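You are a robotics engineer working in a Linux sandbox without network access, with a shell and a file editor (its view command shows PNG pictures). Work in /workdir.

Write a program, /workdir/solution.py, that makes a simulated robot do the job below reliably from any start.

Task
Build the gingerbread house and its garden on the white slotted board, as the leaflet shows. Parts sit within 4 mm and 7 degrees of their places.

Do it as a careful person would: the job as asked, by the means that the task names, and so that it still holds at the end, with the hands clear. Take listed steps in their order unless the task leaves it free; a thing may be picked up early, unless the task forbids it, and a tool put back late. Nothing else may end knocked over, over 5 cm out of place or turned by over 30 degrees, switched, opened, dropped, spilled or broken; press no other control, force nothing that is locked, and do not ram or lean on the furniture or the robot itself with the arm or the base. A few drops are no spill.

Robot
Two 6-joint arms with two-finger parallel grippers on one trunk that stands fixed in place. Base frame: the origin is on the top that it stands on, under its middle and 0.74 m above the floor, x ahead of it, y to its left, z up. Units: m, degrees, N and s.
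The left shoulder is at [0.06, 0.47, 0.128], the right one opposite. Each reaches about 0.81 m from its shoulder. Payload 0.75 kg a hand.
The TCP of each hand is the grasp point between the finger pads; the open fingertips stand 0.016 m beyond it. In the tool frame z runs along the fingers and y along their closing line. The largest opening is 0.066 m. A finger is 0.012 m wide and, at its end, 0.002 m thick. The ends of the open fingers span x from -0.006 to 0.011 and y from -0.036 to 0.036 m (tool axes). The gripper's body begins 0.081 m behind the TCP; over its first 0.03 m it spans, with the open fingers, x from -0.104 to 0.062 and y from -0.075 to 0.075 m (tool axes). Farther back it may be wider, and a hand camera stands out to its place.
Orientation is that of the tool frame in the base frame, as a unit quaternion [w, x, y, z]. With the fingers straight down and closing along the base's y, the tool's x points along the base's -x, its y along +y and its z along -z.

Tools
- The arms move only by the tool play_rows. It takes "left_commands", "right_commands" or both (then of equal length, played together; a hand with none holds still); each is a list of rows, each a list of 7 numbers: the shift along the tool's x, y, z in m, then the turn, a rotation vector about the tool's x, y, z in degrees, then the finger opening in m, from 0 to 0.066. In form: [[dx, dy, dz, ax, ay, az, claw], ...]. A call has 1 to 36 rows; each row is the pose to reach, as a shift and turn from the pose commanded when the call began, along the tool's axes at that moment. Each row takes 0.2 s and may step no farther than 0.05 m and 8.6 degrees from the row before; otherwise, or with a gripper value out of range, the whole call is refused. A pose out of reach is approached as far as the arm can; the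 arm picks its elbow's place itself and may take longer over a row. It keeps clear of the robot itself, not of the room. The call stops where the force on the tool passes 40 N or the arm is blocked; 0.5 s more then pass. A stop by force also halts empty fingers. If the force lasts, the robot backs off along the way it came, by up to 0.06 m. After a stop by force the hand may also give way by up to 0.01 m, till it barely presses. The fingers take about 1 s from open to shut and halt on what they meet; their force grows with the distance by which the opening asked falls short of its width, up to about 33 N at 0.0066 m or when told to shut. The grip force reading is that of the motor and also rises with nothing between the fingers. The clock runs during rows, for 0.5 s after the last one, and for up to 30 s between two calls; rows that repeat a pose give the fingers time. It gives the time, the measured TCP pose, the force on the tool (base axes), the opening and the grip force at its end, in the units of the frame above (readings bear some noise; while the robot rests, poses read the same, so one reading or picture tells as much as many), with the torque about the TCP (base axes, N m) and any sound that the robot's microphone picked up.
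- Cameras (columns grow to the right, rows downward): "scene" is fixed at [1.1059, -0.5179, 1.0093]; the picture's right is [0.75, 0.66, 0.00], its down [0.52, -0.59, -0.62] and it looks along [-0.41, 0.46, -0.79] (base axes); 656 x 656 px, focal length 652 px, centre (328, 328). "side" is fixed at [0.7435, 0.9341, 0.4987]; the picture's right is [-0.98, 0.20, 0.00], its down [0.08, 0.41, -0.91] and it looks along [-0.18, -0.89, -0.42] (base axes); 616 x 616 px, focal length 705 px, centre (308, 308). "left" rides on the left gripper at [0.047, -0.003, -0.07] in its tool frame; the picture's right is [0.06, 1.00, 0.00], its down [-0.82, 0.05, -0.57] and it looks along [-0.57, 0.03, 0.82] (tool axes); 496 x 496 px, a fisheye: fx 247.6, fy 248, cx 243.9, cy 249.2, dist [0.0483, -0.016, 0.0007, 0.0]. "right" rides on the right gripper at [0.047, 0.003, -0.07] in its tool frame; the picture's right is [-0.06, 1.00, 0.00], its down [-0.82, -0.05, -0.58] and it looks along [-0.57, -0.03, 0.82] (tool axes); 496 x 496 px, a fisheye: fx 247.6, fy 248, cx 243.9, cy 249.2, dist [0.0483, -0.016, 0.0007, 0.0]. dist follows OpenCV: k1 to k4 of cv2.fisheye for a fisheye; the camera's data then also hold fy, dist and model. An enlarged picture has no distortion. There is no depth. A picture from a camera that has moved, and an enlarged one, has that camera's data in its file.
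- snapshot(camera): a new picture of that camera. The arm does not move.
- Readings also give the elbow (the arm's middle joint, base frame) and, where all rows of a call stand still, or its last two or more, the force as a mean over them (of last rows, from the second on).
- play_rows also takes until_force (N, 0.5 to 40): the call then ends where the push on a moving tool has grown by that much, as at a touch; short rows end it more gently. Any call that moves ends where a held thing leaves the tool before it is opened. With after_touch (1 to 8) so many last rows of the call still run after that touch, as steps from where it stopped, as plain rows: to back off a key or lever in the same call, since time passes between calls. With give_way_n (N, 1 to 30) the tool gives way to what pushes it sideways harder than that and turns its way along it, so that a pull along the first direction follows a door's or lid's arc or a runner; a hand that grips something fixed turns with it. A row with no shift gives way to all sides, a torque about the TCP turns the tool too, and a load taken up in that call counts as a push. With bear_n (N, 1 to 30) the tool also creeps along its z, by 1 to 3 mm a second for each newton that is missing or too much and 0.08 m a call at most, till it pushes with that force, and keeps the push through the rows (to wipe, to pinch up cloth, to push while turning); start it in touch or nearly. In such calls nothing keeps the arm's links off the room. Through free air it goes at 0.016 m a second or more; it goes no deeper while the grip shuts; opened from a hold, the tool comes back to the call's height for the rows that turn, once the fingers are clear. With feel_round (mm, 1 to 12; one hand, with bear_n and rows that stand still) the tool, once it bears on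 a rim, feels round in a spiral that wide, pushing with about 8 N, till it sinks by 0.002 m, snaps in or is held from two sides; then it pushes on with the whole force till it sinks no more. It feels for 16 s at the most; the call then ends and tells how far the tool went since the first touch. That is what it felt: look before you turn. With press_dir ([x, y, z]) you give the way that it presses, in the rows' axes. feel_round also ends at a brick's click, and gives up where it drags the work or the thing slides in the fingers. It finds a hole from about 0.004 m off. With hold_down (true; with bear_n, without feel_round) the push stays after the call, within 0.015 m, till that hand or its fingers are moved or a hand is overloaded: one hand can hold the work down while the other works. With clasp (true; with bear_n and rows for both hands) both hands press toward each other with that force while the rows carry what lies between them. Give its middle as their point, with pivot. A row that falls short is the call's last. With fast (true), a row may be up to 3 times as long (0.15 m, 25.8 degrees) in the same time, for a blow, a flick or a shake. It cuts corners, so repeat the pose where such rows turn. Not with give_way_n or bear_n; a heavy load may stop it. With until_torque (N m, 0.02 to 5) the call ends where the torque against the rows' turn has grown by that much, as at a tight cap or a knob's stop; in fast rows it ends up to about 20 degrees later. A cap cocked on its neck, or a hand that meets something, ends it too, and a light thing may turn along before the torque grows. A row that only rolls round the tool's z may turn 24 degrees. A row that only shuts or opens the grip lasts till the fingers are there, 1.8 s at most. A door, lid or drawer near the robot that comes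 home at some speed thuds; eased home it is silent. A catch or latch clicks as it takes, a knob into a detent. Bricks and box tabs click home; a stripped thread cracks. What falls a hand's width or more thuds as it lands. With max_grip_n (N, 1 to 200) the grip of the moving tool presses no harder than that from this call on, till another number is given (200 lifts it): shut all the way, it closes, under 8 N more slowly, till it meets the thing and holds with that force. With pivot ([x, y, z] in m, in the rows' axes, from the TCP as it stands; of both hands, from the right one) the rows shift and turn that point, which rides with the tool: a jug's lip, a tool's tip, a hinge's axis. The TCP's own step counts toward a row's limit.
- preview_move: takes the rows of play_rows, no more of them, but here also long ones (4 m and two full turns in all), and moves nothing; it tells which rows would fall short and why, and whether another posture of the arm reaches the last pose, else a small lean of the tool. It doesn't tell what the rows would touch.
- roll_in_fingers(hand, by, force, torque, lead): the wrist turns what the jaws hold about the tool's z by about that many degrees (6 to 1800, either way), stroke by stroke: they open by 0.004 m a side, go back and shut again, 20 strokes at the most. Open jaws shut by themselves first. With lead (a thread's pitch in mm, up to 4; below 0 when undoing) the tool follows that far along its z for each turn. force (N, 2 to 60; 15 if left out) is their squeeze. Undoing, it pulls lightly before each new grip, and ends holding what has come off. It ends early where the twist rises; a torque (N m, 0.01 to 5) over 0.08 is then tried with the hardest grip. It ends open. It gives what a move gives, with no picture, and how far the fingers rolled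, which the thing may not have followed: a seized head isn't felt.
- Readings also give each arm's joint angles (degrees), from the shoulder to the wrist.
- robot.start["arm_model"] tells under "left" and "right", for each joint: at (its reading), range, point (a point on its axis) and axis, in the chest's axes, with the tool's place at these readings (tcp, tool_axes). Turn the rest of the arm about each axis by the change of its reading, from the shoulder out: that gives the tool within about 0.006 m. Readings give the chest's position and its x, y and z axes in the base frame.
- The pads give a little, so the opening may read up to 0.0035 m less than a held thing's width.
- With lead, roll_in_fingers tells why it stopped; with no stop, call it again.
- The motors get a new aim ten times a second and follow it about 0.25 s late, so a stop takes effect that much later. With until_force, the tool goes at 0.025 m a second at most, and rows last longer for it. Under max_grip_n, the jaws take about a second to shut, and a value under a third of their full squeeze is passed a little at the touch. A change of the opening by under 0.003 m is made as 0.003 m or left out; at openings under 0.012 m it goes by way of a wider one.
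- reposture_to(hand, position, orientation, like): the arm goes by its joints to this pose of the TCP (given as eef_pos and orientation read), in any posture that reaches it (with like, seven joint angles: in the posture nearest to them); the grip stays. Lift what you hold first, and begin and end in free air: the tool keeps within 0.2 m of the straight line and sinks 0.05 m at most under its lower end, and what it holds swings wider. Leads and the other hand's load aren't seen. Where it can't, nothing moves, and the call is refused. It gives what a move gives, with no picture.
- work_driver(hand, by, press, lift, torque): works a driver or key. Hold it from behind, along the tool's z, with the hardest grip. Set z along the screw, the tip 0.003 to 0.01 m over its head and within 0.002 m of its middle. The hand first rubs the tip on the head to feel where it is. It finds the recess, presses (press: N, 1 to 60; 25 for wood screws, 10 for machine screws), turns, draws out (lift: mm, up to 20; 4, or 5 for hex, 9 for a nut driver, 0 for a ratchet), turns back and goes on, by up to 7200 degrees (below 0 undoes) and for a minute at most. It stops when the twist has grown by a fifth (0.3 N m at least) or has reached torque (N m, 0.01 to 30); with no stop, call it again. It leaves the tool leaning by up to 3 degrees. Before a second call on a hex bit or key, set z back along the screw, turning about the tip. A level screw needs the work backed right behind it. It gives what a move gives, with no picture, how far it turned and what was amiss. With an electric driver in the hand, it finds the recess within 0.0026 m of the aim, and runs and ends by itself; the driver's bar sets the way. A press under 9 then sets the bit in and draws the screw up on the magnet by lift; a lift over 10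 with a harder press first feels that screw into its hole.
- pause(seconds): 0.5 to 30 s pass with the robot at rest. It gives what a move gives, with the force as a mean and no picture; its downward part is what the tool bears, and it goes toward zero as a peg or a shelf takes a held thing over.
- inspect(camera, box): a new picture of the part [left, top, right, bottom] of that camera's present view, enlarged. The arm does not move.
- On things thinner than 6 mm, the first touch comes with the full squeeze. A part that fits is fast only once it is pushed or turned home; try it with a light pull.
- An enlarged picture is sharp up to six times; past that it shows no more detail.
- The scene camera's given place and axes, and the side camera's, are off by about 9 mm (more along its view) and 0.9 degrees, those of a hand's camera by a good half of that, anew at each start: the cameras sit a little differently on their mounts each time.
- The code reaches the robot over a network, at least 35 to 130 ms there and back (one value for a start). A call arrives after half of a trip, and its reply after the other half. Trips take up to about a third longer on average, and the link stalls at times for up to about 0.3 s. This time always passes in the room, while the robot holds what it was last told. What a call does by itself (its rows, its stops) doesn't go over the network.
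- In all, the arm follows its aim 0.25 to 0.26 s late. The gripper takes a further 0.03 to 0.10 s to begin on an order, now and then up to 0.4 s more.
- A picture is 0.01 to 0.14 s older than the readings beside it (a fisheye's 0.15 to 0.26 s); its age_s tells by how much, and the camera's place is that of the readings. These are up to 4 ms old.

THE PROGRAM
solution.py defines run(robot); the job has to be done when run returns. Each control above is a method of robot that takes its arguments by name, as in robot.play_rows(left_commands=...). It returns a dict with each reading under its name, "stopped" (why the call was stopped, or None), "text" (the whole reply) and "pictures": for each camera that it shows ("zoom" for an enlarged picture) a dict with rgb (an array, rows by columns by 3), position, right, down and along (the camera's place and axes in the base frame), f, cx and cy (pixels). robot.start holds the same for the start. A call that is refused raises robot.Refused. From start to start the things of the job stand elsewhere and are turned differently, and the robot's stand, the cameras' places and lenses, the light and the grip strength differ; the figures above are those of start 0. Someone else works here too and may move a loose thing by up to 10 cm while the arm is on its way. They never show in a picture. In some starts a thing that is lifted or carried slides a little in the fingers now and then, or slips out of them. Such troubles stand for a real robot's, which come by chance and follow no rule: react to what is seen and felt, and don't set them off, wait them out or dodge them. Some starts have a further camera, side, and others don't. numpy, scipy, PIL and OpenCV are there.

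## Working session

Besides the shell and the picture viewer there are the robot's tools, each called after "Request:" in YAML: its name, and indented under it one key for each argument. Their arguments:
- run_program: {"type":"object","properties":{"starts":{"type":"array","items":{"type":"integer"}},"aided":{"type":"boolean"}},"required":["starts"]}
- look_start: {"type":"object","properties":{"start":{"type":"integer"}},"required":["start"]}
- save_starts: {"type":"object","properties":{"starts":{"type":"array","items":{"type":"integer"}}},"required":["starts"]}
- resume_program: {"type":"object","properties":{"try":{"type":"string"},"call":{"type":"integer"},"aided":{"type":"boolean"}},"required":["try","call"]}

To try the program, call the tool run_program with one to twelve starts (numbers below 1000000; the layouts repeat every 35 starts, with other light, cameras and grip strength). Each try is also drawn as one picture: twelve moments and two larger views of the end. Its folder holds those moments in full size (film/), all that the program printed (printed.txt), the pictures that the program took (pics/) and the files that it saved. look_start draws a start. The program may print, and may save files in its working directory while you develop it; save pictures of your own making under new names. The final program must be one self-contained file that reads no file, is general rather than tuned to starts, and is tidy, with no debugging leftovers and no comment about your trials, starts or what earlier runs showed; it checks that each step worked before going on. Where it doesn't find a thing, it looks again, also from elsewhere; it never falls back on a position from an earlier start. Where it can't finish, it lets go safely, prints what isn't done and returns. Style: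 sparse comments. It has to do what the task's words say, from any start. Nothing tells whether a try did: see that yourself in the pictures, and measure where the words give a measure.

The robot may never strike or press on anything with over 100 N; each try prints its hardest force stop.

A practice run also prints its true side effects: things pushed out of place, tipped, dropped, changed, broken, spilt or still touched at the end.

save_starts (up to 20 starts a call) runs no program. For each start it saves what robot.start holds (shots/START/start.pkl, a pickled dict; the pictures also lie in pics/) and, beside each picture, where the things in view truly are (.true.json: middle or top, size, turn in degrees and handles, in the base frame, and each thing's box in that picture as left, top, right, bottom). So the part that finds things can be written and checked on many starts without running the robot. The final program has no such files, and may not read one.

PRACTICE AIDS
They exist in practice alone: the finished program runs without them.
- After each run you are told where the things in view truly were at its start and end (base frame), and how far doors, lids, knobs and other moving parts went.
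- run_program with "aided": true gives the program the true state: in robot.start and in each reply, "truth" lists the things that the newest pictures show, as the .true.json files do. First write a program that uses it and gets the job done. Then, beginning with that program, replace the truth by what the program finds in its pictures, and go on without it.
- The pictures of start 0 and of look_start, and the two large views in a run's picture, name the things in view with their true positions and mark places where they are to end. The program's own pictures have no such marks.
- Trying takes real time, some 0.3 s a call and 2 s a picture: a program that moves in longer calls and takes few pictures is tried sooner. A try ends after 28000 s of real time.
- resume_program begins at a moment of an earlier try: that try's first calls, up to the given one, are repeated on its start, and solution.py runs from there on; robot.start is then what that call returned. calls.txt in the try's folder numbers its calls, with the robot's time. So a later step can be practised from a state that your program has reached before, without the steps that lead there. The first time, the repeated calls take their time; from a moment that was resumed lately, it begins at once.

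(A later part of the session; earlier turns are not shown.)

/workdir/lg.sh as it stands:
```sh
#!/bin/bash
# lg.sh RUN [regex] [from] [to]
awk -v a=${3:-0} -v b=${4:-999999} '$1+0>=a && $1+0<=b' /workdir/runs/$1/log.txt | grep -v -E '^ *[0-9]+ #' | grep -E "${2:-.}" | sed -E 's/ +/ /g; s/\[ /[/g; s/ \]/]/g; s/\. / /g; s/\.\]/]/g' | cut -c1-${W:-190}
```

Request:
run_program:
  starts: [277,308,215,216,217,218,219,220,221,222]

```text
start 277: the program ran to its end; ended at 1834 s after 941 calls; force stops 0; side effects: none; picture: runs/027_start277/film.png
truly, at the start (base frame, m): slotted house board middle [0.532, -0.018, 0.01], turned 170.0 degrees; gingerbread wall middle [0.476, -0.422, 0.041], turned 80.0 degrees; gingerbread wall middle [0.449, -0.238, 0.041], turned 80.0 degrees; gingerbread gable middle [0.502, -0.281, 0.056], turned 80.0 degrees; gingerbread gable middle [0.423, -0.379, 0.056], turned 80.0 degrees; chocolate door biscuit middle [0.529, -0.456, 0.034], turned 80.0 degrees; gingerbread roof middle [0.613, -0.374, 0.026], turned -107.0 degrees; gingerbread roof middle [0.656, -0.251, 0.026], turned 169.0 degrees; gingerbread ridge middle [0.561, -0.282, 0.026], turned 80.0 degrees; gingerbread chimney middle [0.348, -0.405, 0.012], turned 3.0 degrees; notched tree biscuit middle [0.44, 0.225, 0.047], turned 90.0 degrees; pointed tree biscuit middle [0.44, 0.335, 0.047], turned 90.0 degrees; gingerbread man middle [0.548, 0.28, 0.038], turned 90.0 degrees; snowman biscuit middle [0.548, 0.36, 0.037], turned 90.0 degrees; gingerbread fence middle [0.602, 0.198, 0.027], turned 90.0 degrees; gingerbread fence middle [0.602, 0.28, 0.027], turned 90.0 degrees
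truly, at the end (base frame, m): slotted house board middle [0.54, -0.014, 0.01], turned 178.0 degrees; gingerbread wall middle [0.599, -0.051, 0.042], turned 88.0 degrees; gingerbread wall middle [0.52, -0.049, 0.042], turned 88.0 degrees; gingerbread gable middle [0.558, -0.095, 0.057], turned 178.0 degrees; gingerbread gable middle [0.561, -0.005, 0.057], turned 178.0 degrees; chocolate door biscuit middle [0.561, 0.008, 0.035], turned -2.0 degrees; gingerbread roof middle [0.522, -0.047, 0.102], turned -92.0 degrees; gingerbread roof middle [0.597, -0.05, 0.102], turned 88.0 degrees; gingerbread ridge middle [0.56, -0.049, 0.113], turned 88.0 degrees; gingerbread chimney middle [0.56, -0.048, 0.138], turned 88.0 degrees; notched tree biscuit middle [0.444, -0.066, 0.048], turned 178.0 degrees; pointed tree biscuit middle [0.444, -0.066, 0.062], turned 88.0 degrees; gingerbread man middle [0.489, 0.019, 0.039], turned 179.0 degrees; snowman biscuit middle [0.435, 0.011, 0.038], turned -2.0 degrees; gingerbread fence middle [0.632, 0.067, 0.028], turned -1.0 degrees; gingerbread fence middle [0.508, 0.07, 0.028], turned -2.0 degrees
The house and its garden are built.

start 308: the program ran to its end; ended at 1255 s after 659 calls; force stops 0; side effects: none; picture: runs/027_start308/film.png
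truly, at the start (base frame, m): slotted house board middle [0.519, 0.035, 0.01], turned -101.0 degrees; gingerbread wall middle [0.473, -0.369, 0.041], turned 92.0 degrees; gingerbread wall middle [0.407, -0.195, 0.041], turned 92.0 degrees; gingerbread gable middle [0.468, -0.226, 0.056], turned 92.0 degrees; gingerbread gable middle [0.412, -0.338, 0.056], turned 92.0 degrees; chocolate door biscuit middle [0.531, -0.391, 0.034], turned 92.0 degrees; gingerbread roof middle [0.622, -0.343, 0.026], turned -3.0 degrees; gingerbread roof middle [0.634, -0.226, 0.026], turned -40.0 degrees; gingerbread ridge middle [0.526, -0.214, 0.026], turned 92.0 degrees; gingerbread chimney middle [0.616, -0.445, 0.012], turned 172.0 degrees; notched tree biscuit middle [0.441, 0.336, 0.047], turned 73.0 degrees; pointed tree biscuit middle [0.473, 0.441, 0.047], turned 73.0 degrees; gingerbread man middle [0.56, 0.357, 0.038], turned 73.0 degrees; snowman biscuit middle [0.583, 0.434, 0.037], turned 73.0 degrees; gingerbread fence middle [0.588, 0.263, 0.027], turned 73.0 degrees; gingerbread fence middle [0.612, 0.342, 0.027], turned 73.0 degrees
truly, at the end (base frame, m): slotted house board middle [0.526, 0.036, 0.01], turned -90.0 degrees; gingerbread wall middle [0.56, 0.017, 0.042], turned 180.0 degrees; gingerbread wall middle [0.561, 0.095, 0.042], turned 180.0 degrees; gingerbread gable middle [0.606, 0.056, 0.057], turned 90.0 degrees; gingerbread gable middle [0.516, 0.056, 0.057], turned 90.0 degrees; chocolate door biscuit middle [0.504, 0.057, 0.035], turned 90.0 degrees; gingerbread roof middle [0.56, 0.019, 0.102], turned 0.0 degrees; gingerbread roof middle [0.56, 0.094, 0.102], turned 0.0 degrees; gingerbread ridge middle [0.561, 0.056, 0.113], turned 180.0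 degrees; gingerbread chimney middle [0.56, 0.057, 0.138], turned 1.0 degrees; notched tree biscuit middle [0.58, -0.059, 0.048], turned -90.0 degrees; pointed tree biscuit middle [0.58, -0.059, 0.062], turned 180.0 degrees; gingerbread man middle [0.493, -0.016, 0.039], turned -90.0 degrees; snowman biscuit middle [0.503, -0.069, 0.038], turned -90.0 degrees; gingerbread fence middle [0.443, 0.126, 0.028], turned 90.0 degrees; gingerbread fence middle [0.442, 0.002, 0.028], turned -90.0 degrees
The house and its garden are built.

start 215: the program ran to its end; ended at 1395 s after 768 calls; force stops 0; side effects: none; picture: runs/027_start215/film.png
truly, at the start (base frame, m): slotted house board middle [0.53, 0.04, 0.01], turned 90.0 degrees; gingerbread wall middle [0.476, -0.359, 0.041], turned 95.0 degrees; gingerbread wall middle [0.401, -0.189, 0.041], turned 95.0 degrees; gingerbread gable middle [0.463, -0.217, 0.056], turned 95.0 degrees; gingerbread gable middle [0.413, -0.332, 0.056], turned 95.0 degrees; chocolate door biscuit middle [0.536, -0.378, 0.034], turned 95.0 degrees; gingerbread roof middle [0.647, -0.414, 0.023], turned 71.0 degrees; gingerbread roof middle [0.593, -0.187, 0.026], turned 95.0 degrees; gingerbread ridge middle [0.52, -0.202, 0.026], turned 95.0 degrees; gingerbread chimney middle [0.599, -0.284, 0.031], turned 32.0 degrees; notched tree biscuit middle [0.44, 0.275, 0.047], turned 90.0 degrees; pointed tree biscuit middle [0.44, 0.385, 0.047], turned 90.0 degrees; gingerbread man middle [0.548, 0.33, 0.038], turned 90.0 degrees; snowman biscuit middle [0.548, 0.41, 0.037], turned 90.0 degrees; gingerbread fence middle [0.602, 0.248, 0.027], turned 90.0 degrees; gingerbread fence middle [0.602, 0.33, 0.027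], turned 90.0 degrees
truly, at the end (base frame, m): slotted house board middle [0.518, 0.036, 0.01], turned 87.0 degrees; gingerbread wall middle [0.48, -0.021, 0.042], turned 177.0 degrees; gingerbread wall middle [0.484, 0.057, 0.042], turned 177.0 degrees; gingerbread gable middle [0.437, 0.02, 0.057], turned 87.0 degrees; gingerbread gable middle [0.527, 0.016, 0.057], turned 87.0 degrees; chocolate door biscuit middle [0.539, 0.015, 0.035], turned -93.0 degrees; gingerbread roof middle [0.486, 0.055, 0.102], turned 177.0 degrees; gingerbread roof middle [0.479, -0.019, 0.102], turned -3.0 degrees; gingerbread ridge middle [0.482, 0.018, 0.113], turned 177.0 degrees; gingerbread chimney middle [0.483, 0.018, 0.138], turned 177.0 degrees; notched tree biscuit middle [0.468, 0.134, 0.048], turned 87.0 degrees; pointed tree biscuit middle [0.468, 0.133, 0.062], turned -3.0 degrees; gingerbread man middle [0.553, 0.086, 0.039], turned 87.0 degrees; snowman biscuit middle [0.546, 0.14, 0.038], turned 87.0 degrees; gingerbread fence middle [0.604, 0.066, 0.028], turned 87.0 degrees; gingerbread fence middle [0.608, 0.129, 0.028], turned 87.0 degrees
The house and its garden are built.

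start 216: the program ran to its end; ended at 1432 s after 759 calls; force stops 0; side effects: none; picture: runs/027_start216/film.png
truly, at the start (base frame, m): slotted house board middle [0.521, -0.018, 0.01], turned 90.0 degrees; gingerbread wall middle [0.48, -0.403, 0.041], turned 90.0 degrees; gingerbread wall middle [0.42, -0.227, 0.041], turned 90.0 degrees; gingerbread gable middle [0.48, -0.26, 0.056], turned 90.0 degrees; gingerbread gable middle [0.42, -0.37, 0.056], turned 90.0 degrees; chocolate door biscuit middle [0.538, -0.427, 0.034], turned 90.0 degrees; gingerbread roof middle [0.637, -0.424, 0.026], turned -149.0 degrees; gingerbread roof middle [0.618, -0.206, 0.026], turned -178.0 degrees; gingerbread ridge middle [0.538, -0.25, 0.026], turned 90.0 degrees; gingerbread chimney middle [0.538, -0.362, 0.031], turned 90.0 degrees; notched tree biscuit middle [0.457, 0.234, 0.047], turned 82.0 degrees; pointed tree biscuit middle [0.471, 0.343, 0.047], turned 82.0 degrees; gingerbread man middle [0.571, 0.274, 0.038], turned 82.0 degrees; snowman biscuit middle [0.582, 0.353, 0.037], turned 82.0 degrees; gingerbread fence middle [0.614, 0.186, 0.027], turned 82.0 degrees; gingerbread fence middle [0.625, 0.267, 0.027], turned 82.0 degrees
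truly, at the end (base frame, m): slotted house board middle [0.523, -0.018, 0.01], turned 87.0 degrees; gingerbread wall middle [0.484, -0.075, 0.042], turned 177.0 degrees; gingerbread wall middle [0.489, 0.003, 0.042], turned 177.0 degrees; gingerbread gable middle [0.441, -0.034, 0.057], turned 87.0 degrees; gingerbread gable middle [0.532, -0.039, 0.057], turned 87.0 degrees; chocolate door biscuit middle [0.544, -0.04, 0.035], turned -93.0 degrees; gingerbread roof middle [0.486, -0.074, 0.102], turned 177.0 degrees; gingerbread roof middle [0.489, 0.001, 0.102], turned 177.0 degrees; gingerbread ridge middle [0.486, -0.036, 0.113], turned 177.0 degrees; gingerbread chimney middle [0.487, -0.036, 0.138], turned 177.0 degrees; notched tree biscuit middle [0.473, 0.08, 0.048], turned 87.0 degrees; pointed tree biscuit middle [0.473, 0.08, 0.062], turned -3.0 degrees; gingerbread man middle [0.557, 0.032, 0.039], turned 87.0 degrees; snowman biscuit middle [0.55, 0.086, 0.038], turned 87.0 degrees; gingerbread fence middle [0.609, 0.012, 0.028], turned 87.0 degrees; gingerbread fence middle [0.612, 0.075, 0.028], turned 87.0 degrees
The house and its garden are built.

start 217: the program ran to its end; ended at 1381 s after 691 calls; force stops 0; side effects: none; picture: runs/027_start217/film.png
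truly, at the start (base frame, m): slotted house board middle [0.524, 0.043, 0.01], turned -8.0 degrees; gingerbread wall middle [0.489, -0.357, 0.041], turned 91.0 degrees; gingerbread wall middle [0.425, -0.182, 0.041], turned 91.0 degrees; gingerbread gable middle [0.486, -0.214, 0.056], turned 91.0 degrees; gingerbread gable middle [0.428, -0.325, 0.056], turned 91.0 degrees; chocolate door biscuit middle [0.547, -0.38, 0.034], turned 91.0 degrees; gingerbread roof middle [0.672, -0.327, 0.024], turned 104.0 degrees; gingerbread roof middle [0.648, -0.157, 0.026], turned -17.0 degrees; gingerbread ridge middle [0.544, -0.203, 0.026], turned 91.0 degrees; gingerbread chimney middle [0.55, -0.327, 0.031], turned -96.0 degrees; notched tree biscuit middle [0.398, 0.33, 0.047], turned 80.0 degrees; pointed tree biscuit middle [0.418, 0.439, 0.047], turned 80.0 degrees; gingerbread man middle [0.514, 0.365, 0.038], turned 80.0 degrees; snowman biscuit middle [0.529, 0.444, 0.037], turned 80.0 degrees; gingerbread fence middle [0.552, 0.274, 0.027], turned 80.0 degrees; gingerbread fence middle [0.567, 0.355, 0.027], turned 80.0 degrees
truly, at the end (base frame, m): slotted house board middle [0.498, 0.042, 0.01], turned -2.0 degrees; gingerbread wall middle [0.44, 0.079, 0.042], turned 88.0 degrees; gingerbread wall middle [0.518, 0.077, 0.042], turned -92.0 degrees; gingerbread gable middle [0.481, 0.123, 0.057], turned -2.0 degrees; gingerbread gable middle [0.478, 0.033, 0.057], turned 178.0 degrees; chocolate door biscuit middle [0.478, 0.021, 0.035], turned 178.0 degrees; gingerbread roof middle [0.442, 0.077, 0.102], turned -92.0 degrees; gingerbread roof middle [0.517, 0.075, 0.102], turned 88.0 degrees; gingerbread ridge middle [0.48, 0.078, 0.113], turned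 -92.0 degrees; gingerbread chimney middle [0.48, 0.077, 0.138], turned -92.0 degrees; notched tree biscuit middle [0.595, 0.094, 0.048], turned 178.0 degrees; pointed tree biscuit middle [0.595, 0.094, 0.062], turned 89.0 degrees; gingerbread man middle [0.549, 0.009, 0.039], turned -1.0 degrees; snowman biscuit middle [0.604, 0.017, 0.038], turned -2.0 degrees; gingerbread fence middle [0.531, -0.043, 0.028], turned 179.0 degrees; gingerbread fence middle [0.374, 0.001, 0.028], turned 88.0 degrees
The house and its garden are built.

start 218: the program ran to its end; ended at 1321 s after 695 calls; force stops 0; side effects: none; picture: runs/027_start218/film.png
truly, at the start (base frame, m): slotted house board middle [0.465, -0.005, 0.01], turned 90.0 degrees; gingerbread wall middle [0.432, -0.414, 0.041], turned 92.0 degrees; gingerbread wall middle [0.366, -0.24, 0.041], turned 92.0 degrees; gingerbread gable middle [0.427, -0.271, 0.056], turned 92.0 degrees; gingerbread gable middle [0.371, -0.383, 0.056], turned 92.0 degrees; chocolate door biscuit middle [0.49, -0.436, 0.034], turned 92.0 degrees; gingerbread roof middle [0.603, -0.454, 0.026], turned -172.0 degrees; gingerbread roof middle [0.577, -0.238, 0.026], turned -137.0 degrees; gingerbread ridge middle [0.485, -0.259, 0.026], turned 92.0 degrees; gingerbread chimney middle [0.491, -0.385, 0.031], turned 101.0 degrees; notched tree biscuit middle [0.416, 0.221, 0.047], turned 91.0 degrees; pointed tree biscuit middle [0.415, 0.331, 0.047], turned 91.0 degrees; gingerbread man middle [0.523, 0.277, 0.038], turned 91.0 degrees; snowman biscuit middle [0.522, 0.357, 0.037], turned 91.0 degrees; gingerbread fence middle [0.578, 0.196, 0.027], turned 91.0 degrees; gingerbread fence middle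 [0.577, 0.278, 0.027], turned 91.0 degrees
truly, at the end (base frame, m): slotted house board middle [0.46, -0.001, 0.01], turned 79.0 degrees; gingerbread wall middle [0.414, -0.052, 0.042], turned 169.0 degrees; gingerbread wall middle [0.429, 0.024, 0.042], turned 169.0 degrees; gingerbread gable middle [0.378, -0.005, 0.057], turned 79.0 degrees; gingerbread gable middle [0.466, -0.023, 0.057], turned 79.0 degrees; chocolate door biscuit middle [0.479, -0.025, 0.035], turned -102.0 degrees; gingerbread roof middle [0.431, 0.023, 0.102], turned 169.0 degrees; gingerbread roof middle [0.416, -0.051, 0.102], turned -11.0 degrees; gingerbread ridge middle [0.422, -0.014, 0.113], turned 169.0 degrees; gingerbread chimney middle [0.422, -0.014, 0.138], turned 169.0 degrees; notched tree biscuit middle [0.425, 0.102, 0.048], turned 79.0 degrees; pointed tree biscuit middle [0.425, 0.102, 0.062], turned -11.0 degrees; gingerbread man middle [0.502, 0.043, 0.039], turned 79.0 degrees; snowman biscuit middle [0.503, 0.098, 0.038], turned 79.0 degrees; gingerbread fence middle [0.525, -0.105, 0.028], turned 79.0 degrees; gingerbread fence middle [0.549, 0.017, 0.028], turned 79.0 degrees
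The house and its garden are built.

start 219: the program ran to its end; ended at 2016 s after 1047 calls; force stops 0; side effects: gh roof b on the floor; picture: runs/027_start219/film.png
truly, at the start (base frame, m): slotted house board middle [0.53, 0.04, 0.01], turned 90.0 degrees; gingerbread wall middle [0.483, -0.354, 0.041], turned 91.0 degrees; gingerbread wall middle [0.421, -0.178, 0.041], turned 91.0 degrees; gingerbread gable middle [0.481, -0.211, 0.056], turned 91.0 degrees; gingerbread gable middle [0.422, -0.321, 0.056], turned 91.0 degrees; chocolate door biscuit middle [0.541, -0.377, 0.034], turned 91.0 degrees; gingerbread roof middle [0.642, -0.305, 0.026], turned -3.0 degrees; gingerbread roof middle [0.652, -0.172, 0.026], turned -34.0 degrees; gingerbread ridge middle [0.539, -0.2, 0.026], turned 91.0 degrees; gingerbread chimney middle [0.366, -0.397, 0.012], turned 94.0 degrees; notched tree biscuit middle [0.44, 0.275, 0.047], turned 90.0 degrees; pointed tree biscuit middle [0.44, 0.385, 0.047], turned 90.0 degrees; gingerbread man middle [0.548, 0.33, 0.038], turned 90.0 degrees; snowman biscuit middle [0.548, 0.41, 0.037], turned 90.0 degrees; gingerbread fence middle [0.602, 0.248, 0.027], turned 90.0 degrees; gingerbread fence middle [0.602, 0.33, 0.027], turned 90.0 degrees
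truly, at the end (base frame, m): slotted house board middle [0.519, 0.041, 0.01], turned 87.0 degrees; gingerbread wall middle [0.481, -0.016, 0.042], turned 177.0 degrees; gingerbread wall middle [0.485, 0.062, 0.042], turned 177.0 degrees; gingerbread gable middle [0.438, 0.025, 0.057], turned 87.0 degrees; gingerbread gable middle [0.529, 0.02, 0.057], turned 87.0 degrees; chocolate door biscuit middle [0.541, 0.02, 0.035], turned -94.0 degrees; gingerbread roof middle [0.486, 0.06, 0.102], turned -3.0 degrees; gingerbread roof middle [-0.08, -1.274, -0.728], turned -65.0 degrees; gingerbread ridge middle [0.483, 0.022, 0.113], turned 177.0 degrees; gingerbread chimney middle [0.484, 0.023, 0.138], turned -3.0 degrees; notched tree biscuit middle [0.469, 0.138, 0.048], turned 87.0 degrees; pointed tree biscuit middle [0.47, 0.138, 0.062], turned -3.0 degrees; gingerbread man middle [0.554, 0.091, 0.039], turned 87.0 degrees; snowman biscuit middle [0.547, 0.145, 0.038], turned 87.0 degrees; gingerbread fence middle [0.605, 0.072, 0.028], turned 87.0 degrees; gingerbread fence middle [0.608, 0.134, 0.028], turned 87.0 degrees
The house and its garden are built.

start 220: the program ran to its end; ended at 2687 s after 1311 calls; force stops 0; side effects: gh roof b on the floor; picture: runs/027_start220/film.png
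truly, at the start (base frame, m): slotted house board middle [0.5, 0.022, 0.01], turned 10.0 degrees; gingerbread wall middle [0.482, -0.355, 0.041], turned 86.0 degrees; gingerbread wall middle [0.434, -0.176, 0.041], turned 86.0 degrees; gingerbread gable middle [0.491, -0.212, 0.056], turned 86.0 degrees; gingerbread gable middle [0.424, -0.318, 0.056], turned 86.0 degrees; chocolate door biscuit middle [0.538, -0.383, 0.034], turned 86.0 degrees; gingerbread roof middle [0.653, -0.352, 0.026], turned 63.0 degrees; gingerbread roof middle [0.645, -0.169, 0.026], turned -175.0 degrees; gingerbread ridge middle [0.55, -0.206, 0.026], turned 86.0 degrees; gingerbread chimney middle [0.57, -0.302, 0.031], turned -171.0 degrees; notched tree biscuit middle [0.455, 0.267, 0.047], turned 100.0 degrees; pointed tree biscuit middle [0.436, 0.375, 0.047], turned 100.0 degrees; gingerbread man middle [0.552, 0.34, 0.038], turned 100.0 degrees; snowman biscuit middle [0.538, 0.419, 0.037], turned 100.0 degrees; gingerbread fence middle [0.619, 0.269, 0.027], turned 100.0 degrees; gingerbread fence middle [0.605, 0.35, 0.027], turned 100.0 degrees
truly, at the end (base frame, m): slotted house board middle [0.494, 0.027, 0.01], turned 3.0 degrees; gingerbread wall middle [0.433, 0.059, 0.042], turned 93.0 degrees; gingerbread wall middle [0.511, 0.063, 0.042], turned -87.0 degrees; gingerbread gable middle [0.47, 0.106, 0.057], turned 3.0 degrees; gingerbread gable middle [0.475, 0.016, 0.057], turned -177.0 degrees; chocolate door biscuit middle [0.476, 0.004, 0.035], turned 3.0 degrees; gingerbread roof middle [0.435, 0.058, 0.102], turned -87.0 degrees; gingerbread roof middle [0.324, -0.659, -0.728], turned 50.0 degrees; gingerbread ridge middle [0.473, 0.061, 0.113], turned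 -87.0 degrees; gingerbread chimney middle [0.473, 0.06, 0.138], turned 93.0 degrees; notched tree biscuit middle [0.586, 0.087, 0.048], turned 4.0 degrees; pointed tree biscuit middle [0.586, 0.086, 0.062], turned 94.0 degrees; gingerbread man middle [0.547, -0.002, 0.039], turned 3.0 degrees; snowman biscuit middle [0.601, 0.011, 0.038], turned 3.0 degrees; gingerbread fence middle [0.408, -0.062, 0.028], turned 3.0 degrees; gingerbread fence middle [0.533, -0.055, 0.028], turned 3.0 degrees
The house and its garden are built.

start 221: the program ran to its end; ended at 1313 s after 681 calls; force stops 0; side effects: none; picture: runs/027_start221/film.png
truly, at the start (base frame, m): slotted house board middle [0.531, 0.002, 0.01], turned 91.0 degrees; gingerbread wall middle [0.445, -0.403, 0.041], turned 91.0 degrees; gingerbread wall middle [0.383, -0.228, 0.041], turned 91.0 degrees; gingerbread gable middle [0.443, -0.26, 0.056], turned 91.0 degrees; gingerbread gable middle [0.384, -0.371, 0.056], turned 91.0 degrees; chocolate door biscuit middle [0.503, -0.426, 0.034], turned 91.0 degrees; gingerbread roof middle [0.612, -0.411, 0.026], turned 113.0 degrees; gingerbread roof middle [0.601, -0.236, 0.026], turned -122.0 degrees; gingerbread ridge middle [0.501, -0.249, 0.026], turned 91.0 degrees; gingerbread chimney middle [0.509, -0.379, 0.031], turned 120.0 degrees; notched tree biscuit middle [0.378, 0.266, 0.047], turned 90.0 degrees; pointed tree biscuit middle [0.377, 0.376, 0.047], turned 90.0 degrees; gingerbread man middle [0.485, 0.322, 0.038], turned 90.0 degrees; snowman biscuit middle [0.485, 0.402, 0.037], turned 90.0 degrees; gingerbread fence middle [0.54, 0.24, 0.027], turned 90.0 degrees; gingerbread fence middle [0.539, 0.322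, 0.027], turned 90.0 degrees
truly, at the end (base frame, m): slotted house board middle [0.527, -0.001, 0.01], turned 88.0 degrees; gingerbread wall middle [0.49, -0.059, 0.042], turned 178.0 degrees; gingerbread wall middle [0.493, 0.019, 0.042], turned 178.0 degrees; gingerbread gable middle [0.447, -0.018, 0.057], turned 88.0 degrees; gingerbread gable middle [0.537, -0.021, 0.057], turned 88.0 degrees; chocolate door biscuit middle [0.549, -0.022, 0.035], turned -92.0 degrees; gingerbread roof middle [0.494, 0.018, 0.102], turned 178.0 degrees; gingerbread roof middle [0.491, -0.057, 0.102], turned 178.0 degrees; gingerbread ridge middle [0.492, -0.02, 0.113], turned 178.0 degrees; gingerbread chimney middle [0.492, -0.019, 0.138], turned 178.0 degrees; notched tree biscuit middle [0.476, 0.096, 0.048], turned 88.0 degrees; pointed tree biscuit middle [0.476, 0.095, 0.062], turned -2.0 degrees; gingerbread man middle [0.561, 0.049, 0.039], turned 88.0 degrees; snowman biscuit middle [0.553, 0.104, 0.038], turned 88.0 degrees; gingerbread fence middle [0.608, -0.094, 0.028], turned 88.0 degrees; gingerbread fence middle [0.613, 0.031, 0.028], turned 88.0 degrees
The house and its garden are built.

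start 222: the program ran to its end; ended at 1367 s after 699 calls; force stops 0; side effects: none; picture: runs/027_start222/film.png
truly, at the start (base frame, m): slotted house board middle [0.511, 0.044, 0.01], turned 87.0 degrees; gingerbread wall middle [0.517, -0.374, 0.041], turned 99.0 degrees; gingerbread wall middle [0.43, -0.209, 0.041], turned 99.0 degrees; gingerbread gable middle [0.494, -0.232, 0.056], turned 99.0 degrees; gingerbread gable middle [0.453, -0.351, 0.056], turned 99.0 degrees; chocolate door biscuit middle [0.578, -0.388, 0.034], turned 99.0 degrees; gingerbread roof middle [0.65, -0.397, 0.026], turned 92.0 degrees; gingerbread roof middle [0.624, -0.208, 0.026], turned 78.0 degrees; gingerbread ridge middle [0.55, -0.213, 0.026], turned 99.0 degrees; gingerbread chimney middle [0.568, -0.324, 0.031], turned 99.0 degrees; notched tree biscuit middle [0.44, 0.275, 0.047], turned 90.0 degrees; pointed tree biscuit middle [0.44, 0.385, 0.047], turned 90.0 degrees; gingerbread man middle [0.548, 0.33, 0.038], turned 90.0 degrees; snowman biscuit middle [0.548, 0.41, 0.037], turned 90.0 degrees; gingerbread fence middle [0.602, 0.248, 0.027], turned 90.0 degrees; gingerbread fence middle [0.602, 0.33, 0.027], turned 90.0 degrees
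truly, at the end (base frame, m): slotted house board middle [0.508, 0.041, 0.01], turned 90.0 degrees; gingerbread wall middle [0.473, -0.018, 0.042], turned -180.0 degrees; gingerbread wall middle [0.473, 0.059, 0.042], turned -180.0 degrees; gingerbread gable middle [0.428, 0.02, 0.057], turned 90.0 degrees; gingerbread gable middle [0.518, 0.021, 0.057], turned 90.0 degrees; chocolate door biscuit middle [0.531, 0.021, 0.035], turned 90.0 degrees; gingerbread roof middle [0.472, -0.017, 0.102], turned -180.0 degrees; gingerbread roof middle [0.474, 0.058, 0.102], turned -180.0 degrees; gingerbread ridge middle [0.473, 0.021, 0.113], turned -180.0 degrees; gingerbread chimney middle [0.473, 0.021, 0.138], turned -180.0 degrees; notched tree biscuit middle [0.453, 0.136, 0.048], turned 90.0 degrees; pointed tree biscuit middle [0.452, 0.136, 0.062], turned 0.0 degrees; gingerbread man middle [0.54, 0.093, 0.039], turned 90.0 degrees; snowman biscuit middle [0.529, 0.147, 0.038], turned 90.0 degrees; gingerbread fence middle [0.592, 0.076, 0.028], turned 90.0 degrees; gingerbread fence middle [0.591, 0.139, 0.028], turned 90.0 degrees
The house and its garden are built.
```

```bash
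cd /workdir; for r in runs/027_*; do echo $r; W=170 ./lg.sh ${r#runs/} 'TROUBLE|UNBUILT|ROOFS|DONE|CENTRE'; done
```

```text
runs/027_start215
 795 ROOFS [array([-1 , 0.4, -0.1]), array([-0.5, 0.8, 0])]
 892 ROOFS [array([-1.5, 0.2, 0.3]), array([-1.1, 0.7, -0.4])]
1502 ROOFS [array([-1.2, 0.1, 0.2]), array([-1 , 0.8, -0.1])]
1600 ROOFS [array([-1.4, 0.1, 0]), array([-1.2, 0.9, -0.2])]
1600 DONE [] [9, 4, 14]
runs/027_start216
 810 ROOFS [array([-0 , 0.4, -0]), array([1.8, 0.8, 0.1])]
 958 ROOFS [array([-0.2, 0.4, -0.1]), array([1.5, 0.7, 0.2])]
1197 TROUBLE step Awkward('the blue lollipop sits badly in the hand') call 510 at ['step', 'fetch', 'set_aside', 'fit_in', 'destination']
1580 ROOFS [array([-0.1, 0.5, 0.1]), array([1.5, 0.8, 0])]
1692 ROOFS [array([0.5, 0.4, 0.1]), array([1.3, 0.8, -0.1])]
1692 DONE [] [13, 2, 8]
runs/027_start217
 603 TROUBLE step Interrupted('the roof is not in its place') call 222 at ['step']
 779 ROOFS [array([-1.1, 0.8, -0.1]), array([1.8, 0.8, 0.2])]
 915 ROOFS [array([-1.5, 0.8, 0.1]), array([1.9, 0.6, -0.1])]
1567 ROOFS [array([-1.5, 0.8, 0]), array([2.1, 0.6, -0.2])]
1663 ROOFS [array([-1.4, 0.9, -0.2]), array([1.8, 0.5, -0.1])]
1663 DONE [] [22, 5, 31]
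runs/027_start218
 785 ROOFS [array([-1.9, 0.6, -0.1]), array([1 , 0.6, 0.2])]
 914 ROOFS [array([-1.8, 0.9, 0.1]), array([1 , 0.9, 0.2])]
1194 TROUBLE step Awkward('the red lollipop sits badly in the hand') call 508 at ['step', 'fit_in', 'destination']
1480 ROOFS [array([-1.4, 0.4, -0]), array([1 , 0.9, 0.3])]
1565 ROOFS [array([-1.4, 0.6, -0]), array([0.8, 0.8, -0])]
1565 DONE [] [11, 4, 30]
runs/027_start219
 520 TROUBLE dock Interrupted('the board has been moved') call 174 at ['dock', 'slide', 'push', 'verify']
 939 ROOFS [array([-0.5, 0.3, 0]), array([2.3, 0.7, 0.2])]
 939 CENTRE [2.3 0.7 0.2 0.2 -0.2 0] right 0.90 [0 0 75]
 948 TROUBLE inspect Interrupted('stopped in row 1 (right hand): the held thing left the tool; the commanded pose is now the measured one') call 415 at ['inspect', 'centr
1233 ROOFS [array([-0.4, 0.1, 0.2]), array([13.5, 0.1, 0.1])]
1233 CENTRE [13.5 0.1 0.1 -0.1 -0 0] right 1.03 [0 0 90]
1444 ROOFS [array([-0.6, 0 , 0.3]), array([0., -0., 0])]
2084 ROOFS [array([-0.3, 0.2, 0.2]), array([12 , -2.7, -1.9])]
2084 CENTRE [12 -2.7 -1.9 0 -0.7 -0.1] left 1.58 [-27.4 21 102.3]
2336 ROOFS [array([-0.3, 0.3, 0.3]), array([0., -0., 0])]
2336 DONE [] [10, 5, 13]
runs/027_start220
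 801 ROOFS [array([-2.6, 0.7, -0.3]), array([-1 , 0.5, 0.1])]
 801 CENTRE [-2.6 0.7 -0.3 0.2 0 0.1] right 4.02 [-39 39 83.7]
 815 TROUBLE inspect Interrupted('stopped in row 1 (right hand): the held thing left the tool; the commanded pose is now the measured one') call 316 at ['inspect', 'centr
1053 ROOFS [array([0., 0., 0]), array([-0.6, 0.7, 0.2])]
1314 UNBUILT chimney 358.83 87.28
1324 ROOFS [array([0., 0., 0]), array([-0.4, 0.3, -0.1])]
2032 ROOFS [array([0., 0., 0]), array([-0.4, 0.4, -0.1])]
2308 ROOFS [array([0., 0., 0]), array([-0.3, 0.5, 0])]
2308 DONE [8] [21, 11, 23]
2657 ROOFS [array([-15.2, -4.9, -0.2]), array([2 , 0.9, -0.2])]
2657 CENTRE [-15.2 -4.9 -0.2 -0.4 1.2 -0.2] right 3.50 [-26.1 -34 -71.7]
2858 ROOFS [array([-19.5, 2.2, -0.7]), array([2.4, 0.6, -0.1])]
2858 CENTRE [-19.5 2.2 -0.7 0.4 -0.3 0.7] left 1.58 [-27.4 -21 -102.3]
2881 CENTRE [2.4 0.6 -0.1 0.5 0.3 -0.1] left 0.96 [0 0 75]
3106 ROOFS [array([0., 0., 0]), array([0.4, 0.3, -0])]
3106 DONE [] [23, 9, 20]
runs/027_start221
 310 TROUBLE dock Interrupted('the board has been moved') call 67 at ['dock', 'slide', 'push', 'verify']
 765 ROOFS [array([-0.6, 0.2, 0]), array([0.9, 0.9, -0.2])]
 882 ROOFS [array([-0.8, 0.6, 0.1]), array([0.8, 0.7, -0.1])]
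1467 ROOFS [array([-0.7, 0.4, 0.2]), array([0.7, 1 , -0.1])]
1547 ROOFS [array([-0.7, 0.3, 0]), array([0.8, 0.9, -0.1])]
1547 DONE [] [10, 11, 8]
runs/027_start222
 833 ROOFS [array([-1 , 0.5, 0.1]), array([-1 , 0.8, 0.1])]
 914 ROOFS [array([-1.1, 0.4, -0]), array([-1 , 0.8, 0.2])]
1583 ROOFS [array([-1 , 0.3, -0.7]), array([-0.8, 0.9, 0.1])]
1671 ROOFS [array([-0.9, 0.6, 0]), array([-0.9, 0.8, -0])]
1671 DONE [] [15, 15, 9]
runs/027_start277
1014 ROOFS [array([-0.8, 0.8, -0.3]), array([2 , 0.5, -0])]
1453 ROOFS [array([-1.5, 0.6, -0.2]), array([2 , 0.8, 0.3])]
2025 ROOFS [array([-1.7, 0.6, -0.1]), array([2.6, 0.7, 0])]
2025 CENTRE [2.6 0.7 0 0.1 -0.3 -0.1] left 2.80 [-39 39 83.7]
2222 ROOFS [array([-1.9, 0.5, 0.2]), array([0.9, 0.6, -0.2])]
2222 DONE [] [8, 17, 23]
runs/027_start308
 751 ROOFS [array([-0.4, 0.6, -0]), array([0.9, 1.2, -0.2])]
 854 ROOFS [array([-0.1, 0.5, 0.4]), array([0.9, 0.7, 0.3])]
1356 ROOFS [array([-0.3, 0.6, 0.2]), array([1.2, 0.9, -0.1])]
1432 ROOFS [array([-0.2, 0.7, 0.3]), array([1.5, 0.3, -0.2])]
1432 DONE [] [35, 10, 29]
```

```bash
cd /workdir && W=220 ./lg.sh 027_start219 '.' 935 1010; echo; W=220 ./lg.sh 027_start220 '.' 798 860; sed -n 408,422p runs/027_start219/calls.txt | cut -c1-400
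```

```text
 935 observe shhsss share 0.89 7494 rec 80
 939 observe hhs share 0.89 3065 | roof 0.63/226 [-0.5 0.3 0 -0.1 -0.2 0.2] | roof 0.75/380 [2.3 0.7 0.2 0.2 -0.2 0] rec 81
 939 ROOFS [array([-0.5, 0.3, 0]), array([2.3, 0.7, 0.2])]
 939 CENTRE [2.3 0.7 0.2 0.2 -0.2 0] right 0.90 [0 0 75]
 945 observe h share 0.86 481 | roof 0.72/152 [-0.1 -0.1 0.1 0.1 0.1 -0] rec 82
 945 creep [2.2 0.6 0.2 0.3 -0.1 0]
 948 STOPPED t: 767.7
 948 TROUBLE inspect Interrupted('stopped in row 1 (right hand): the held thing left the tool; the commanded pose is now the measured one') call 415 at ['inspect', 'centre_roof', 'grip', 'send']
 948 CHECKPOINT trouble415 call 415 cpu 122 robot t 767.70
 957 observe s share 0.84 1274 rec 83
 963 observe ssss share 0.88 5490 rec 84
 972 observe ssss share 0.90 5517 ground 0.90 wider 1 1 3 | roof 0.42/306 [8.6 -0.4 -0.6 1 -5.2 -0.4] rec 85
 973 audit roof 0.25 311.00 0.43 0.00
 982 observe h share 0.93 952 rec 86
 985 observe h share 0.92 823 rec 87
 987 find roof 0.28 [406.6 -215.6 95.8 42 -8.8 4.8] 42.90
 988 seek [402.84 -228.58 102.56] ['roof'] rec 88
 995 observe h share 0.92 950 rec 89
 998 observe h share 0.93 820 rec 90
1001 find roof 0.26 [407.4 -217 93.9 44.2 -12.1 4.8] 45.79
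1001 seek [402.84 -228.58 102.56] ['roof'] rec 91
1004 observe h share 0.87 750 rec 92
1006 find roof 0.22 [405.6 -219.9 91.3 43.3 -12.2 -3.7] 44.94
1006 seek [402.84 -228.58 102.56] ['roof'] rec 93

 801 observe hhs share 0.84 3161 | roof 0.64/371 [-2.6 0.7 -0.3 0.2 0 0.1] | roof 0.58/274 [-1 0.5 0.1 0.1 0.4 0.1] rec 61
 801 ROOFS [array([-2.6, 0.7, -0.3]), array([-1 , 0.5, 0.1])]
 801 CENTRE [-2.6 0.7 -0.3 0.2 0 0.1] right 4.02 [-39 39 83.7]
 811 observe h share 0.87 847 | roof 0.78/125 [0.1 -0.3 -0.1 -0.6 0.1 0.2] rec 62
 811 creep [-2.5 0.4 -0.4 -0.4 0.2 0.3]
 815 STOPPED t: 618.1
 815 TROUBLE inspect Interrupted('stopped in row 1 (right hand): the held thing left the tool; the commanded pose is now the measured one') call 316 at ['inspect', 'centre_roof', 'grip', 'send']
 815 CHECKPOINT trouble316 call 316 cpu 102 robot t 618.10
 826 observe s share 0.82 1204 rec 63
 830 observe ssss share 0.86 5821 rec 64
 835 observe ssss share 0.87 5810 ground 0.87 wider 1 1 3 | roof 0.41/160 [-2.8 -1.9 1.4 0.1 9.1 0.5] rec 65
 835 audit roof 0.22 209.00 0.48 -0.00
 844 observe h share 0.80 956 rec 66
 848 observe h share 0.79 944 rec 67
 849 find roof 0.33 [463.6 -82.2 92.5 24 38.8 88] 41.01
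 849 seek [468.67 -78.23 102.05] ['roof'] rec 68
 854 glimpse roof -0.02 [622.89 -619.04 14.16]
 854 glimpse roof -0.05 [608.48 -615.02 15.96]
 854 glimpse roof -0.27 [383.41 -583.28 25.17]
 859 observe h share 0.80 958 rec 69
408 754.8 s inspect
409 760.4 s play_rows
410 761.7 s play_rows
411 762.5 s play_rows
412 762.5 s snapshot
413 764.8 s play_rows
414 766.4 s play_rows
415 767.7 s play_rows
416 768.5 s play_rows
417 770.0 s play_rows
418 774.4 s play_rows
419 775.2 s reposture_to
420 775.2 s snapshot
421 775.7 s inspect
422 775.8 s inspect
```

```bash
cd /workdir && grep -n -i "roof" src/a_geom.py src/e_plan.py | head -30; diff <(sed -n '/def centre_roof/,/def inspect/p' src_bak7/i_job.py) <(sed -n '/def centre_roof/,/def inspect/p' src/i_job.py); W=200 ./lg.sh 027_start277 '.' 2020 2080; grep -A28 'STOPPED' runs/027_start219/log.txt | head -40 | cut -c1-200
```

```text
src/a_geom.py:229:ROOF = turn(0, rad(40)) @ shift(0, 32, 0)
src/a_geom.py:236:    ('roof', HOUSE @ shift(0, -55, 66.5) @ ROOF), ('roof', HOUSE @ at(0, 55, 66.5, 180) @ ROOF),
src/a_geom.py:282:    'roof': Shape([(box(59, 31.5, (0, 6)), GINGER), (rod(11, 4, 23.4), PINK)]),
src/e_plan.py:95:    elif kind == 'roof':
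4a5
>         others = self.others(roof) + [Body('roof', board.T @ seat)]
6c7
<             stance = Stance(arm, 'roof', (board.T @ seat)[None], self.others(roof) + [Body('roof', board.T @ seat)], 0, costs < np.inf)
---
>             stance = Stance(arm, 'roof', (board.T @ seat @ shift(z=3))[None], others, 0, costs < np.inf)
15c16
<         for _ in range(3):
---
>         for squeezes in range(4):
17,18c18,20
<             roof.doubt(2, .5, .3, .3, .3, .5)
<             if not self.observe([self.glance(arm)], roof).sound:
---
>             arm.grip(44)
>             roof.doubt(2.5, .5, .3, .3, .3, .5)
>             if not self.verify([self.glance(arm)], roof).sound:
21c23
<             if abs((inv(seat) @ roof.rel)[0, 3]) < 1.5:
---
>             if abs((inv(seat) @ roof.rel)[0, 3]) < 1.5 or squeezes == 3:
25,26c27,28
<                 aside = apply(inv(board.T @ tool) @ arm.tool.T, PAD)[1]
<                 if abs(aside) < .8:
---
>                 _, aside, deeper = apply(inv(board.T @ tool) @ arm.tool.T, PAD) - PAD
>                 if abs(aside) < .8 and deeper < 2.5:
28c30
<             arm.grip(22.5)
---
>             arm.grip(20.5)
30c32
<             arm.grip(44)
---
>             arm.grip(29)
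2020 audit green lollipop 0.21 39.00 0.89 0.19
2025 observe hhs share 0.81 3590 | roof 0.62/275 [-1.7 0.6 -0.1 -0.1 -0 0.2] | roof 0.76/332 [2.6 0.7 0 0.1 -0.3 -0.1] rec 163
2025 ROOFS [array([-1.7, 0.6, -0.1]), array([2.6, 0.7, 0])]
2025 CENTRE [2.6 0.7 0 0.1 -0.3 -0.1] left 2.80 [-39 39 83.7]
2039 observe h share 0.84 788 | roof 0.78/127 [-0.6 -0.3 0.1 -0.6 0.2 0.2] rec 164
2039 creep [2 0.4 0.1 -0.6 -0.1 0.1]
2042 centred [0.5 -0 0.3 0 -0.2 -0] 21.00
2047 observe h share 0.85 798 | roof 0.83/125 [-0.2 0.4 0 -0.7 -0 0.1] rec 165
2047 creep [-0.2 0.4 0 -0.7 -0 0.1]
2052 CHECKPOINT built call 867 cpu 244 robot t 1705.50
2052 PUSH board [463.7 249.7 0 0 0 177.4] to [527.3 -13.7 0 0 0 177.4] 1.66 ('left', array([27., -100]), array([-11 , -11 , 89.5]), array([29.07, -132.32]))
2057 observe h share 0.79 392 rec 166
2061 at edge 7.00 [0.98 0.03 0.33] [2.1, 0.5, 2.2]
2066 leg 25 [-1.42 -9.92 1.45] [-1.42 -9.92 0] [-11.5, 10.8, 4.1]
2072 leg 135.48 [-3.12 -0.61 1.04] [-4.54 -10.53 0] [-11.4, 13.0, 2.7]
2072 pushed [29.07 -132.32] [32.17 -131.73 -1.03] [-11.4, 13.0, 2.7]
2080 observe hs share 0.85 1364 | board 0.82/299 [-2 -1.5 0 0 0 1.8] rec 167
2080 PUSH board [496.4 119 0 0 0 178.4] to [527.3 -13.7 0 0 0 177.4] 2.16 ('left', array([27., -100]), array([2.4, -24.1, 86.7]), array([31.53, -132.59]))
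 948  STOPPED t: 767.7
left_eef_pos: [0.3165, 0.6536, 0.2466]
left_orientation: [0.06, -0.299, 0.952, 0.02]
left_wrist_force: [-0.6, 0.7, -1.0]
left_mean force: [-0.19, 0.17, 0.15]
left_moment: [0.01, 0.02, 0.02]
left_grip_width: 0.0
left_grasp_force: 18.9
left_joint angles: [-35.6, -13.0, 0.0, 100.9, 0.0, 84.9, -0.9]
left_elbow: [0.052, 0.4641, 0.4339]
right_eef_pos: [0.4087, -0.2415, 0.1186]
right_orientation: [0.217, -0.562, 0.749, 0.275]
right_wrist_force: [0.2, -0.6, 1.5]
right_mean force: [-0.07, -0.59, 1.91]
right_moment: [0.1, 0.0, 0.03]
right_grip_width: 0.0196
right_grasp_force: 20.9
right_joint angles: [15.8, 7.6, 0.0, 112.0, 48.1, 57.4, -84.2]
right_elbow: [0.155, -0.4429, 0.418]
right joints allow a turn about the tool's z of: [260.0, -90.0]
chest position: [-0.0, -0.0001, 0.1281]
chest axes: [[1.0, 0.0, 0.0], [0.0, 1.0, 0.0], [0.0, 0.0, 1.0]]
stopped in row 1 (right hand): the held thing left the tool; the commanded pose is now the measured one
 948  TROUBLE inspect Interrupted('stopped in row 1 (right hand): the held thing left the tool; the commanded pose is now the measured one')  call 415 at ['inspect', 'centre_roof', 'grip', 'send']
 948  CHECKPOINT trouble415 call 415 cpu 122 robot t 767.70
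 949 #   follow 1 dq [-0.01  0.04 -0.3   0.14  0.27  0.11] way [0 0 0 0 0 0] dp [0.7  0.8  1.68] F [-0.9, -0.6, -3.2]
 951 #   follow 5 dq [ 0.05 -0.54 -0.44  0.26  0.17  0.02] way [-1 -1 -1 -1  1  1] dp [1.31 1.4  6.47] F [0.7, 0.3, -5.1]
 951 #   route 2 2.00
 954 #   follow 19 dq [-0.9  -0.37 -0.19  1.22 -0.13 -0.8 ] way [-1 -1 -1 -1  1  1] dp [-0.16 -0.7   3.08] F [1.2, 1.1, -3.7]
```

```bash
cd /workdir && cat src/e_plan.py | sed -n 1,110p
```

```text
# ---------------------------------------------------------------- keeping clear

def clearance(shape, poses, others, cap, table=True):
    """The least distance, up to cap, between a shape at each of these poses and the others or the table."""
    least = np.minimum(apply(poses, shape.corners)[..., 2].min(1), cap) if table else np.full(len(poses), float(cap))
    for other in others:
        rel = inv(other.T) @ poses
        near = np.flatnonzero(other.shape.distance(apply(rel, shape.centre[None])[:, 0]) < shape.radius + cap)
        if len(near):
            reach = shape.distance(apply(inv(rel[near]), other.shape.centre[None])[:, 0])
            near = near[reach < other.shape.radius + cap]
        if len(near):
            least[near] = np.min([least[near], other.shape.distance(apply(rel[near], shape.cloud)).min(1),
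                                  shape.distance(apply(inv(rel[near]), other.shape.cloud)).min(1)], 0)
    return least


def room(arm, q, others, opening, cap, load=None, table=True):
    """The clearance of the arm and its load at each posture, beyond what its coarser parts need anyway."""
    upper, fore, tool = arm.poses(q)
    items = [(f, tool @ shift(y=s * opening / 2), 0) for f, s in zip(FINGERS, (1, -1))]
    items += [(shape, tool, 3) for shape in PALM] + [(LINKS[0], upper, 10), (LINKS[1], fore, 10)]
    items += [(load.shape, tool @ load.rel, 0)] if load else []
    return np.min([clearance(shape, poses, others, cap + need, table) - need for shape, poses, need in items], 0)


def raised(arm, q, height):
    """The posture with the tool that much higher, drawn towards the shoulder as far as need be."""
    T = arm.poses(q)[2]
    inward = unit((arm.base[:3, 3] - T[:3, 3]) * [1, 1, 0])
    options = arm.joints(np.array([shift(*(inward * d + UP * height)) @ T for d in (0, 25, 50, 80, 120)]))
    options[:, 5] = np.clip(q[5] + wrap(options[:, 5] - q[5]), LOWEST[5] + .01, HIGHEST[5] - .01)
    cost = np.minimum(strain(options), 99) + np.arange(5) * .7
    return options[cost.argmin()] if cost.min() < 99 else q - [0, height / 500, 0, 0, 0, 0]


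def route(arm, goal, others, opening):
    """Postures that lead to the goal well clear of everything."""
    def backed(q):
        p = arm.joints(arm.poses(q)[2] @ shift(z=-35))
        return p if np.isfinite(strain(p)) and abs(p[5] - q[5]) < 1 else q

    def ways():
        for first, last in (([arm.q], [goal]), ([arm.q, backed(arm.q)], [backed(goal), goal])):
            yield first + last
            ends = first[-1], last[0]
            heights = [arm.poses(q)[2][2, 3] for q in ends]
            for top in (0, 35, 70, 110, 160, 220):
                a, b = (raised(arm, q, max(heights) + top - z) for q, z in zip(ends, heights))
                yield first + [a, b] + last
            yield first + [a, np.r_[a[0], b[1:]], b] + last
            yield first + [a, np.r_[b[0], a[1:]], b] + last

    best = (-np.inf, None)
    for way in ways():
        q = np.vstack([arm.q, arm.timed(way, 14.)])
        free = room(arm, q, others, opening, 22, arm.held)
        gone = np.r_[0, np.cumsum(norm(np.diff(arm.poses(q)[2][:, :3, 3], axis=0), axis=1))]
        need = np.minimum(20, np.minimum(free[0] - 2 + .2 * gone, free[-1] - 2 + .2 * (gone[-1] - gone)))
        if np.all(free > np.minimum(need - 1, 1)):
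            best = max(best, ((free - need).min(), way), key=lambda b: b[0])
        if best[0] >= 0:
            break
    log('  route', len(best[1] or ()), best[0], level=2)  #D
    if best[1] is None:
        raise Interrupted('no free way')
    return best[1]


# ---------------------------------------------------------------- grasps

def pinch(point, frame, tilt):
    """The tool with its pads at a point: it closes along the frame's y and leans about that axis."""
    return shift(*point) @ frame @ turn(1, rad(tilt)) @ DOWN @ shift(*-PAD)


def symmetries(kind):
    return turn(2, rad(np.arange(0, 360, 15 if kind in LOLLIPOPS else 180)))


@functools.lru_cache(None)
def grasps(kind):
    """The ways to hold a thing: the tool's poses in its frame, the widths gripped and the costs."""
    shape, rows, one, across = SHAPES[kind], [], np.eye(4), turn(2, rad(90))
    if kind in LOLLIPOPS:
        for t, a, b, depth in itertools.product(range(10, 121, 10), (0, -22, 22, -42, 42, -62, 62), (0, 180), (2, -2, -5)):
            tool = pinch((0, 0, STICK), one, t) @ about(PAD, turn(2, rad(a + b))) @ shift(z=depth)
            # The stick must not hide behind the ball from the hand's camera.
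            shown = np.degrees(np.arccos(-tool[2, :3] @ SIGHT))
            cost = (t / 60) ** 2 + (a / 25) ** 2 + (max(42 - shown, 0) / 10) ** 2 + (max(shown - 75, 0) / 40) ** 2
            if shown > 28 and (t > 50 or depth == 2 and abs(a) < 50):
                rows.append((tool, 2 * BALL, cost + (2 - depth) ** 2 / 2.5))
    elif kind == 'roof':
        rows = [(pinch((0, 0, 15), turn(2, rad(a)), t), 22, (t / 35) ** 2)
                for a in range(0, 180, 15) for t in range(-50, 51, 10)]
    elif kind == 'chimney':
        rows = [(pinch((0, 0, z), F, t), 23, (t / 60) ** 2 + abs(z - 21) / 6)
                for F in (one, across) for z in (18, 21, 24) for t in range(-150, 151, 10)]
        rows += [(pinch((0, 0, 16.5), turn(0, rad(a)), t), 33, 10) for a in (90, -90) for t in range(0, 180, 10)]
    elif kind == 'door':
        rows = [(pinch((0, y, z), across, t), 28, (t / 45) ** 2 + abs(y) / 3 + abs(z - 38) / 12)
                for y in (-1.5, 0, 1.5) for z in (32, 38, 42) for t in range(-60, 61, 6)]
    else:
        ring = np.array([(x, 0, z) for x, z in arc(1, 0, 0, 345)])
        liked = min(shape.high[2] - 14, 50)
        places = (-17, 17) if kind == 'pointed tree' else range(-42, 43, 6)
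        for x, z in itertools.product(places, np.arange(shape.high[2] - 6, 22, -5)):
            cover = np.mean(shape.distance(np.vstack([ring * r + (x, 0, z) for r in (2, 4, 6)])) < 0)
```

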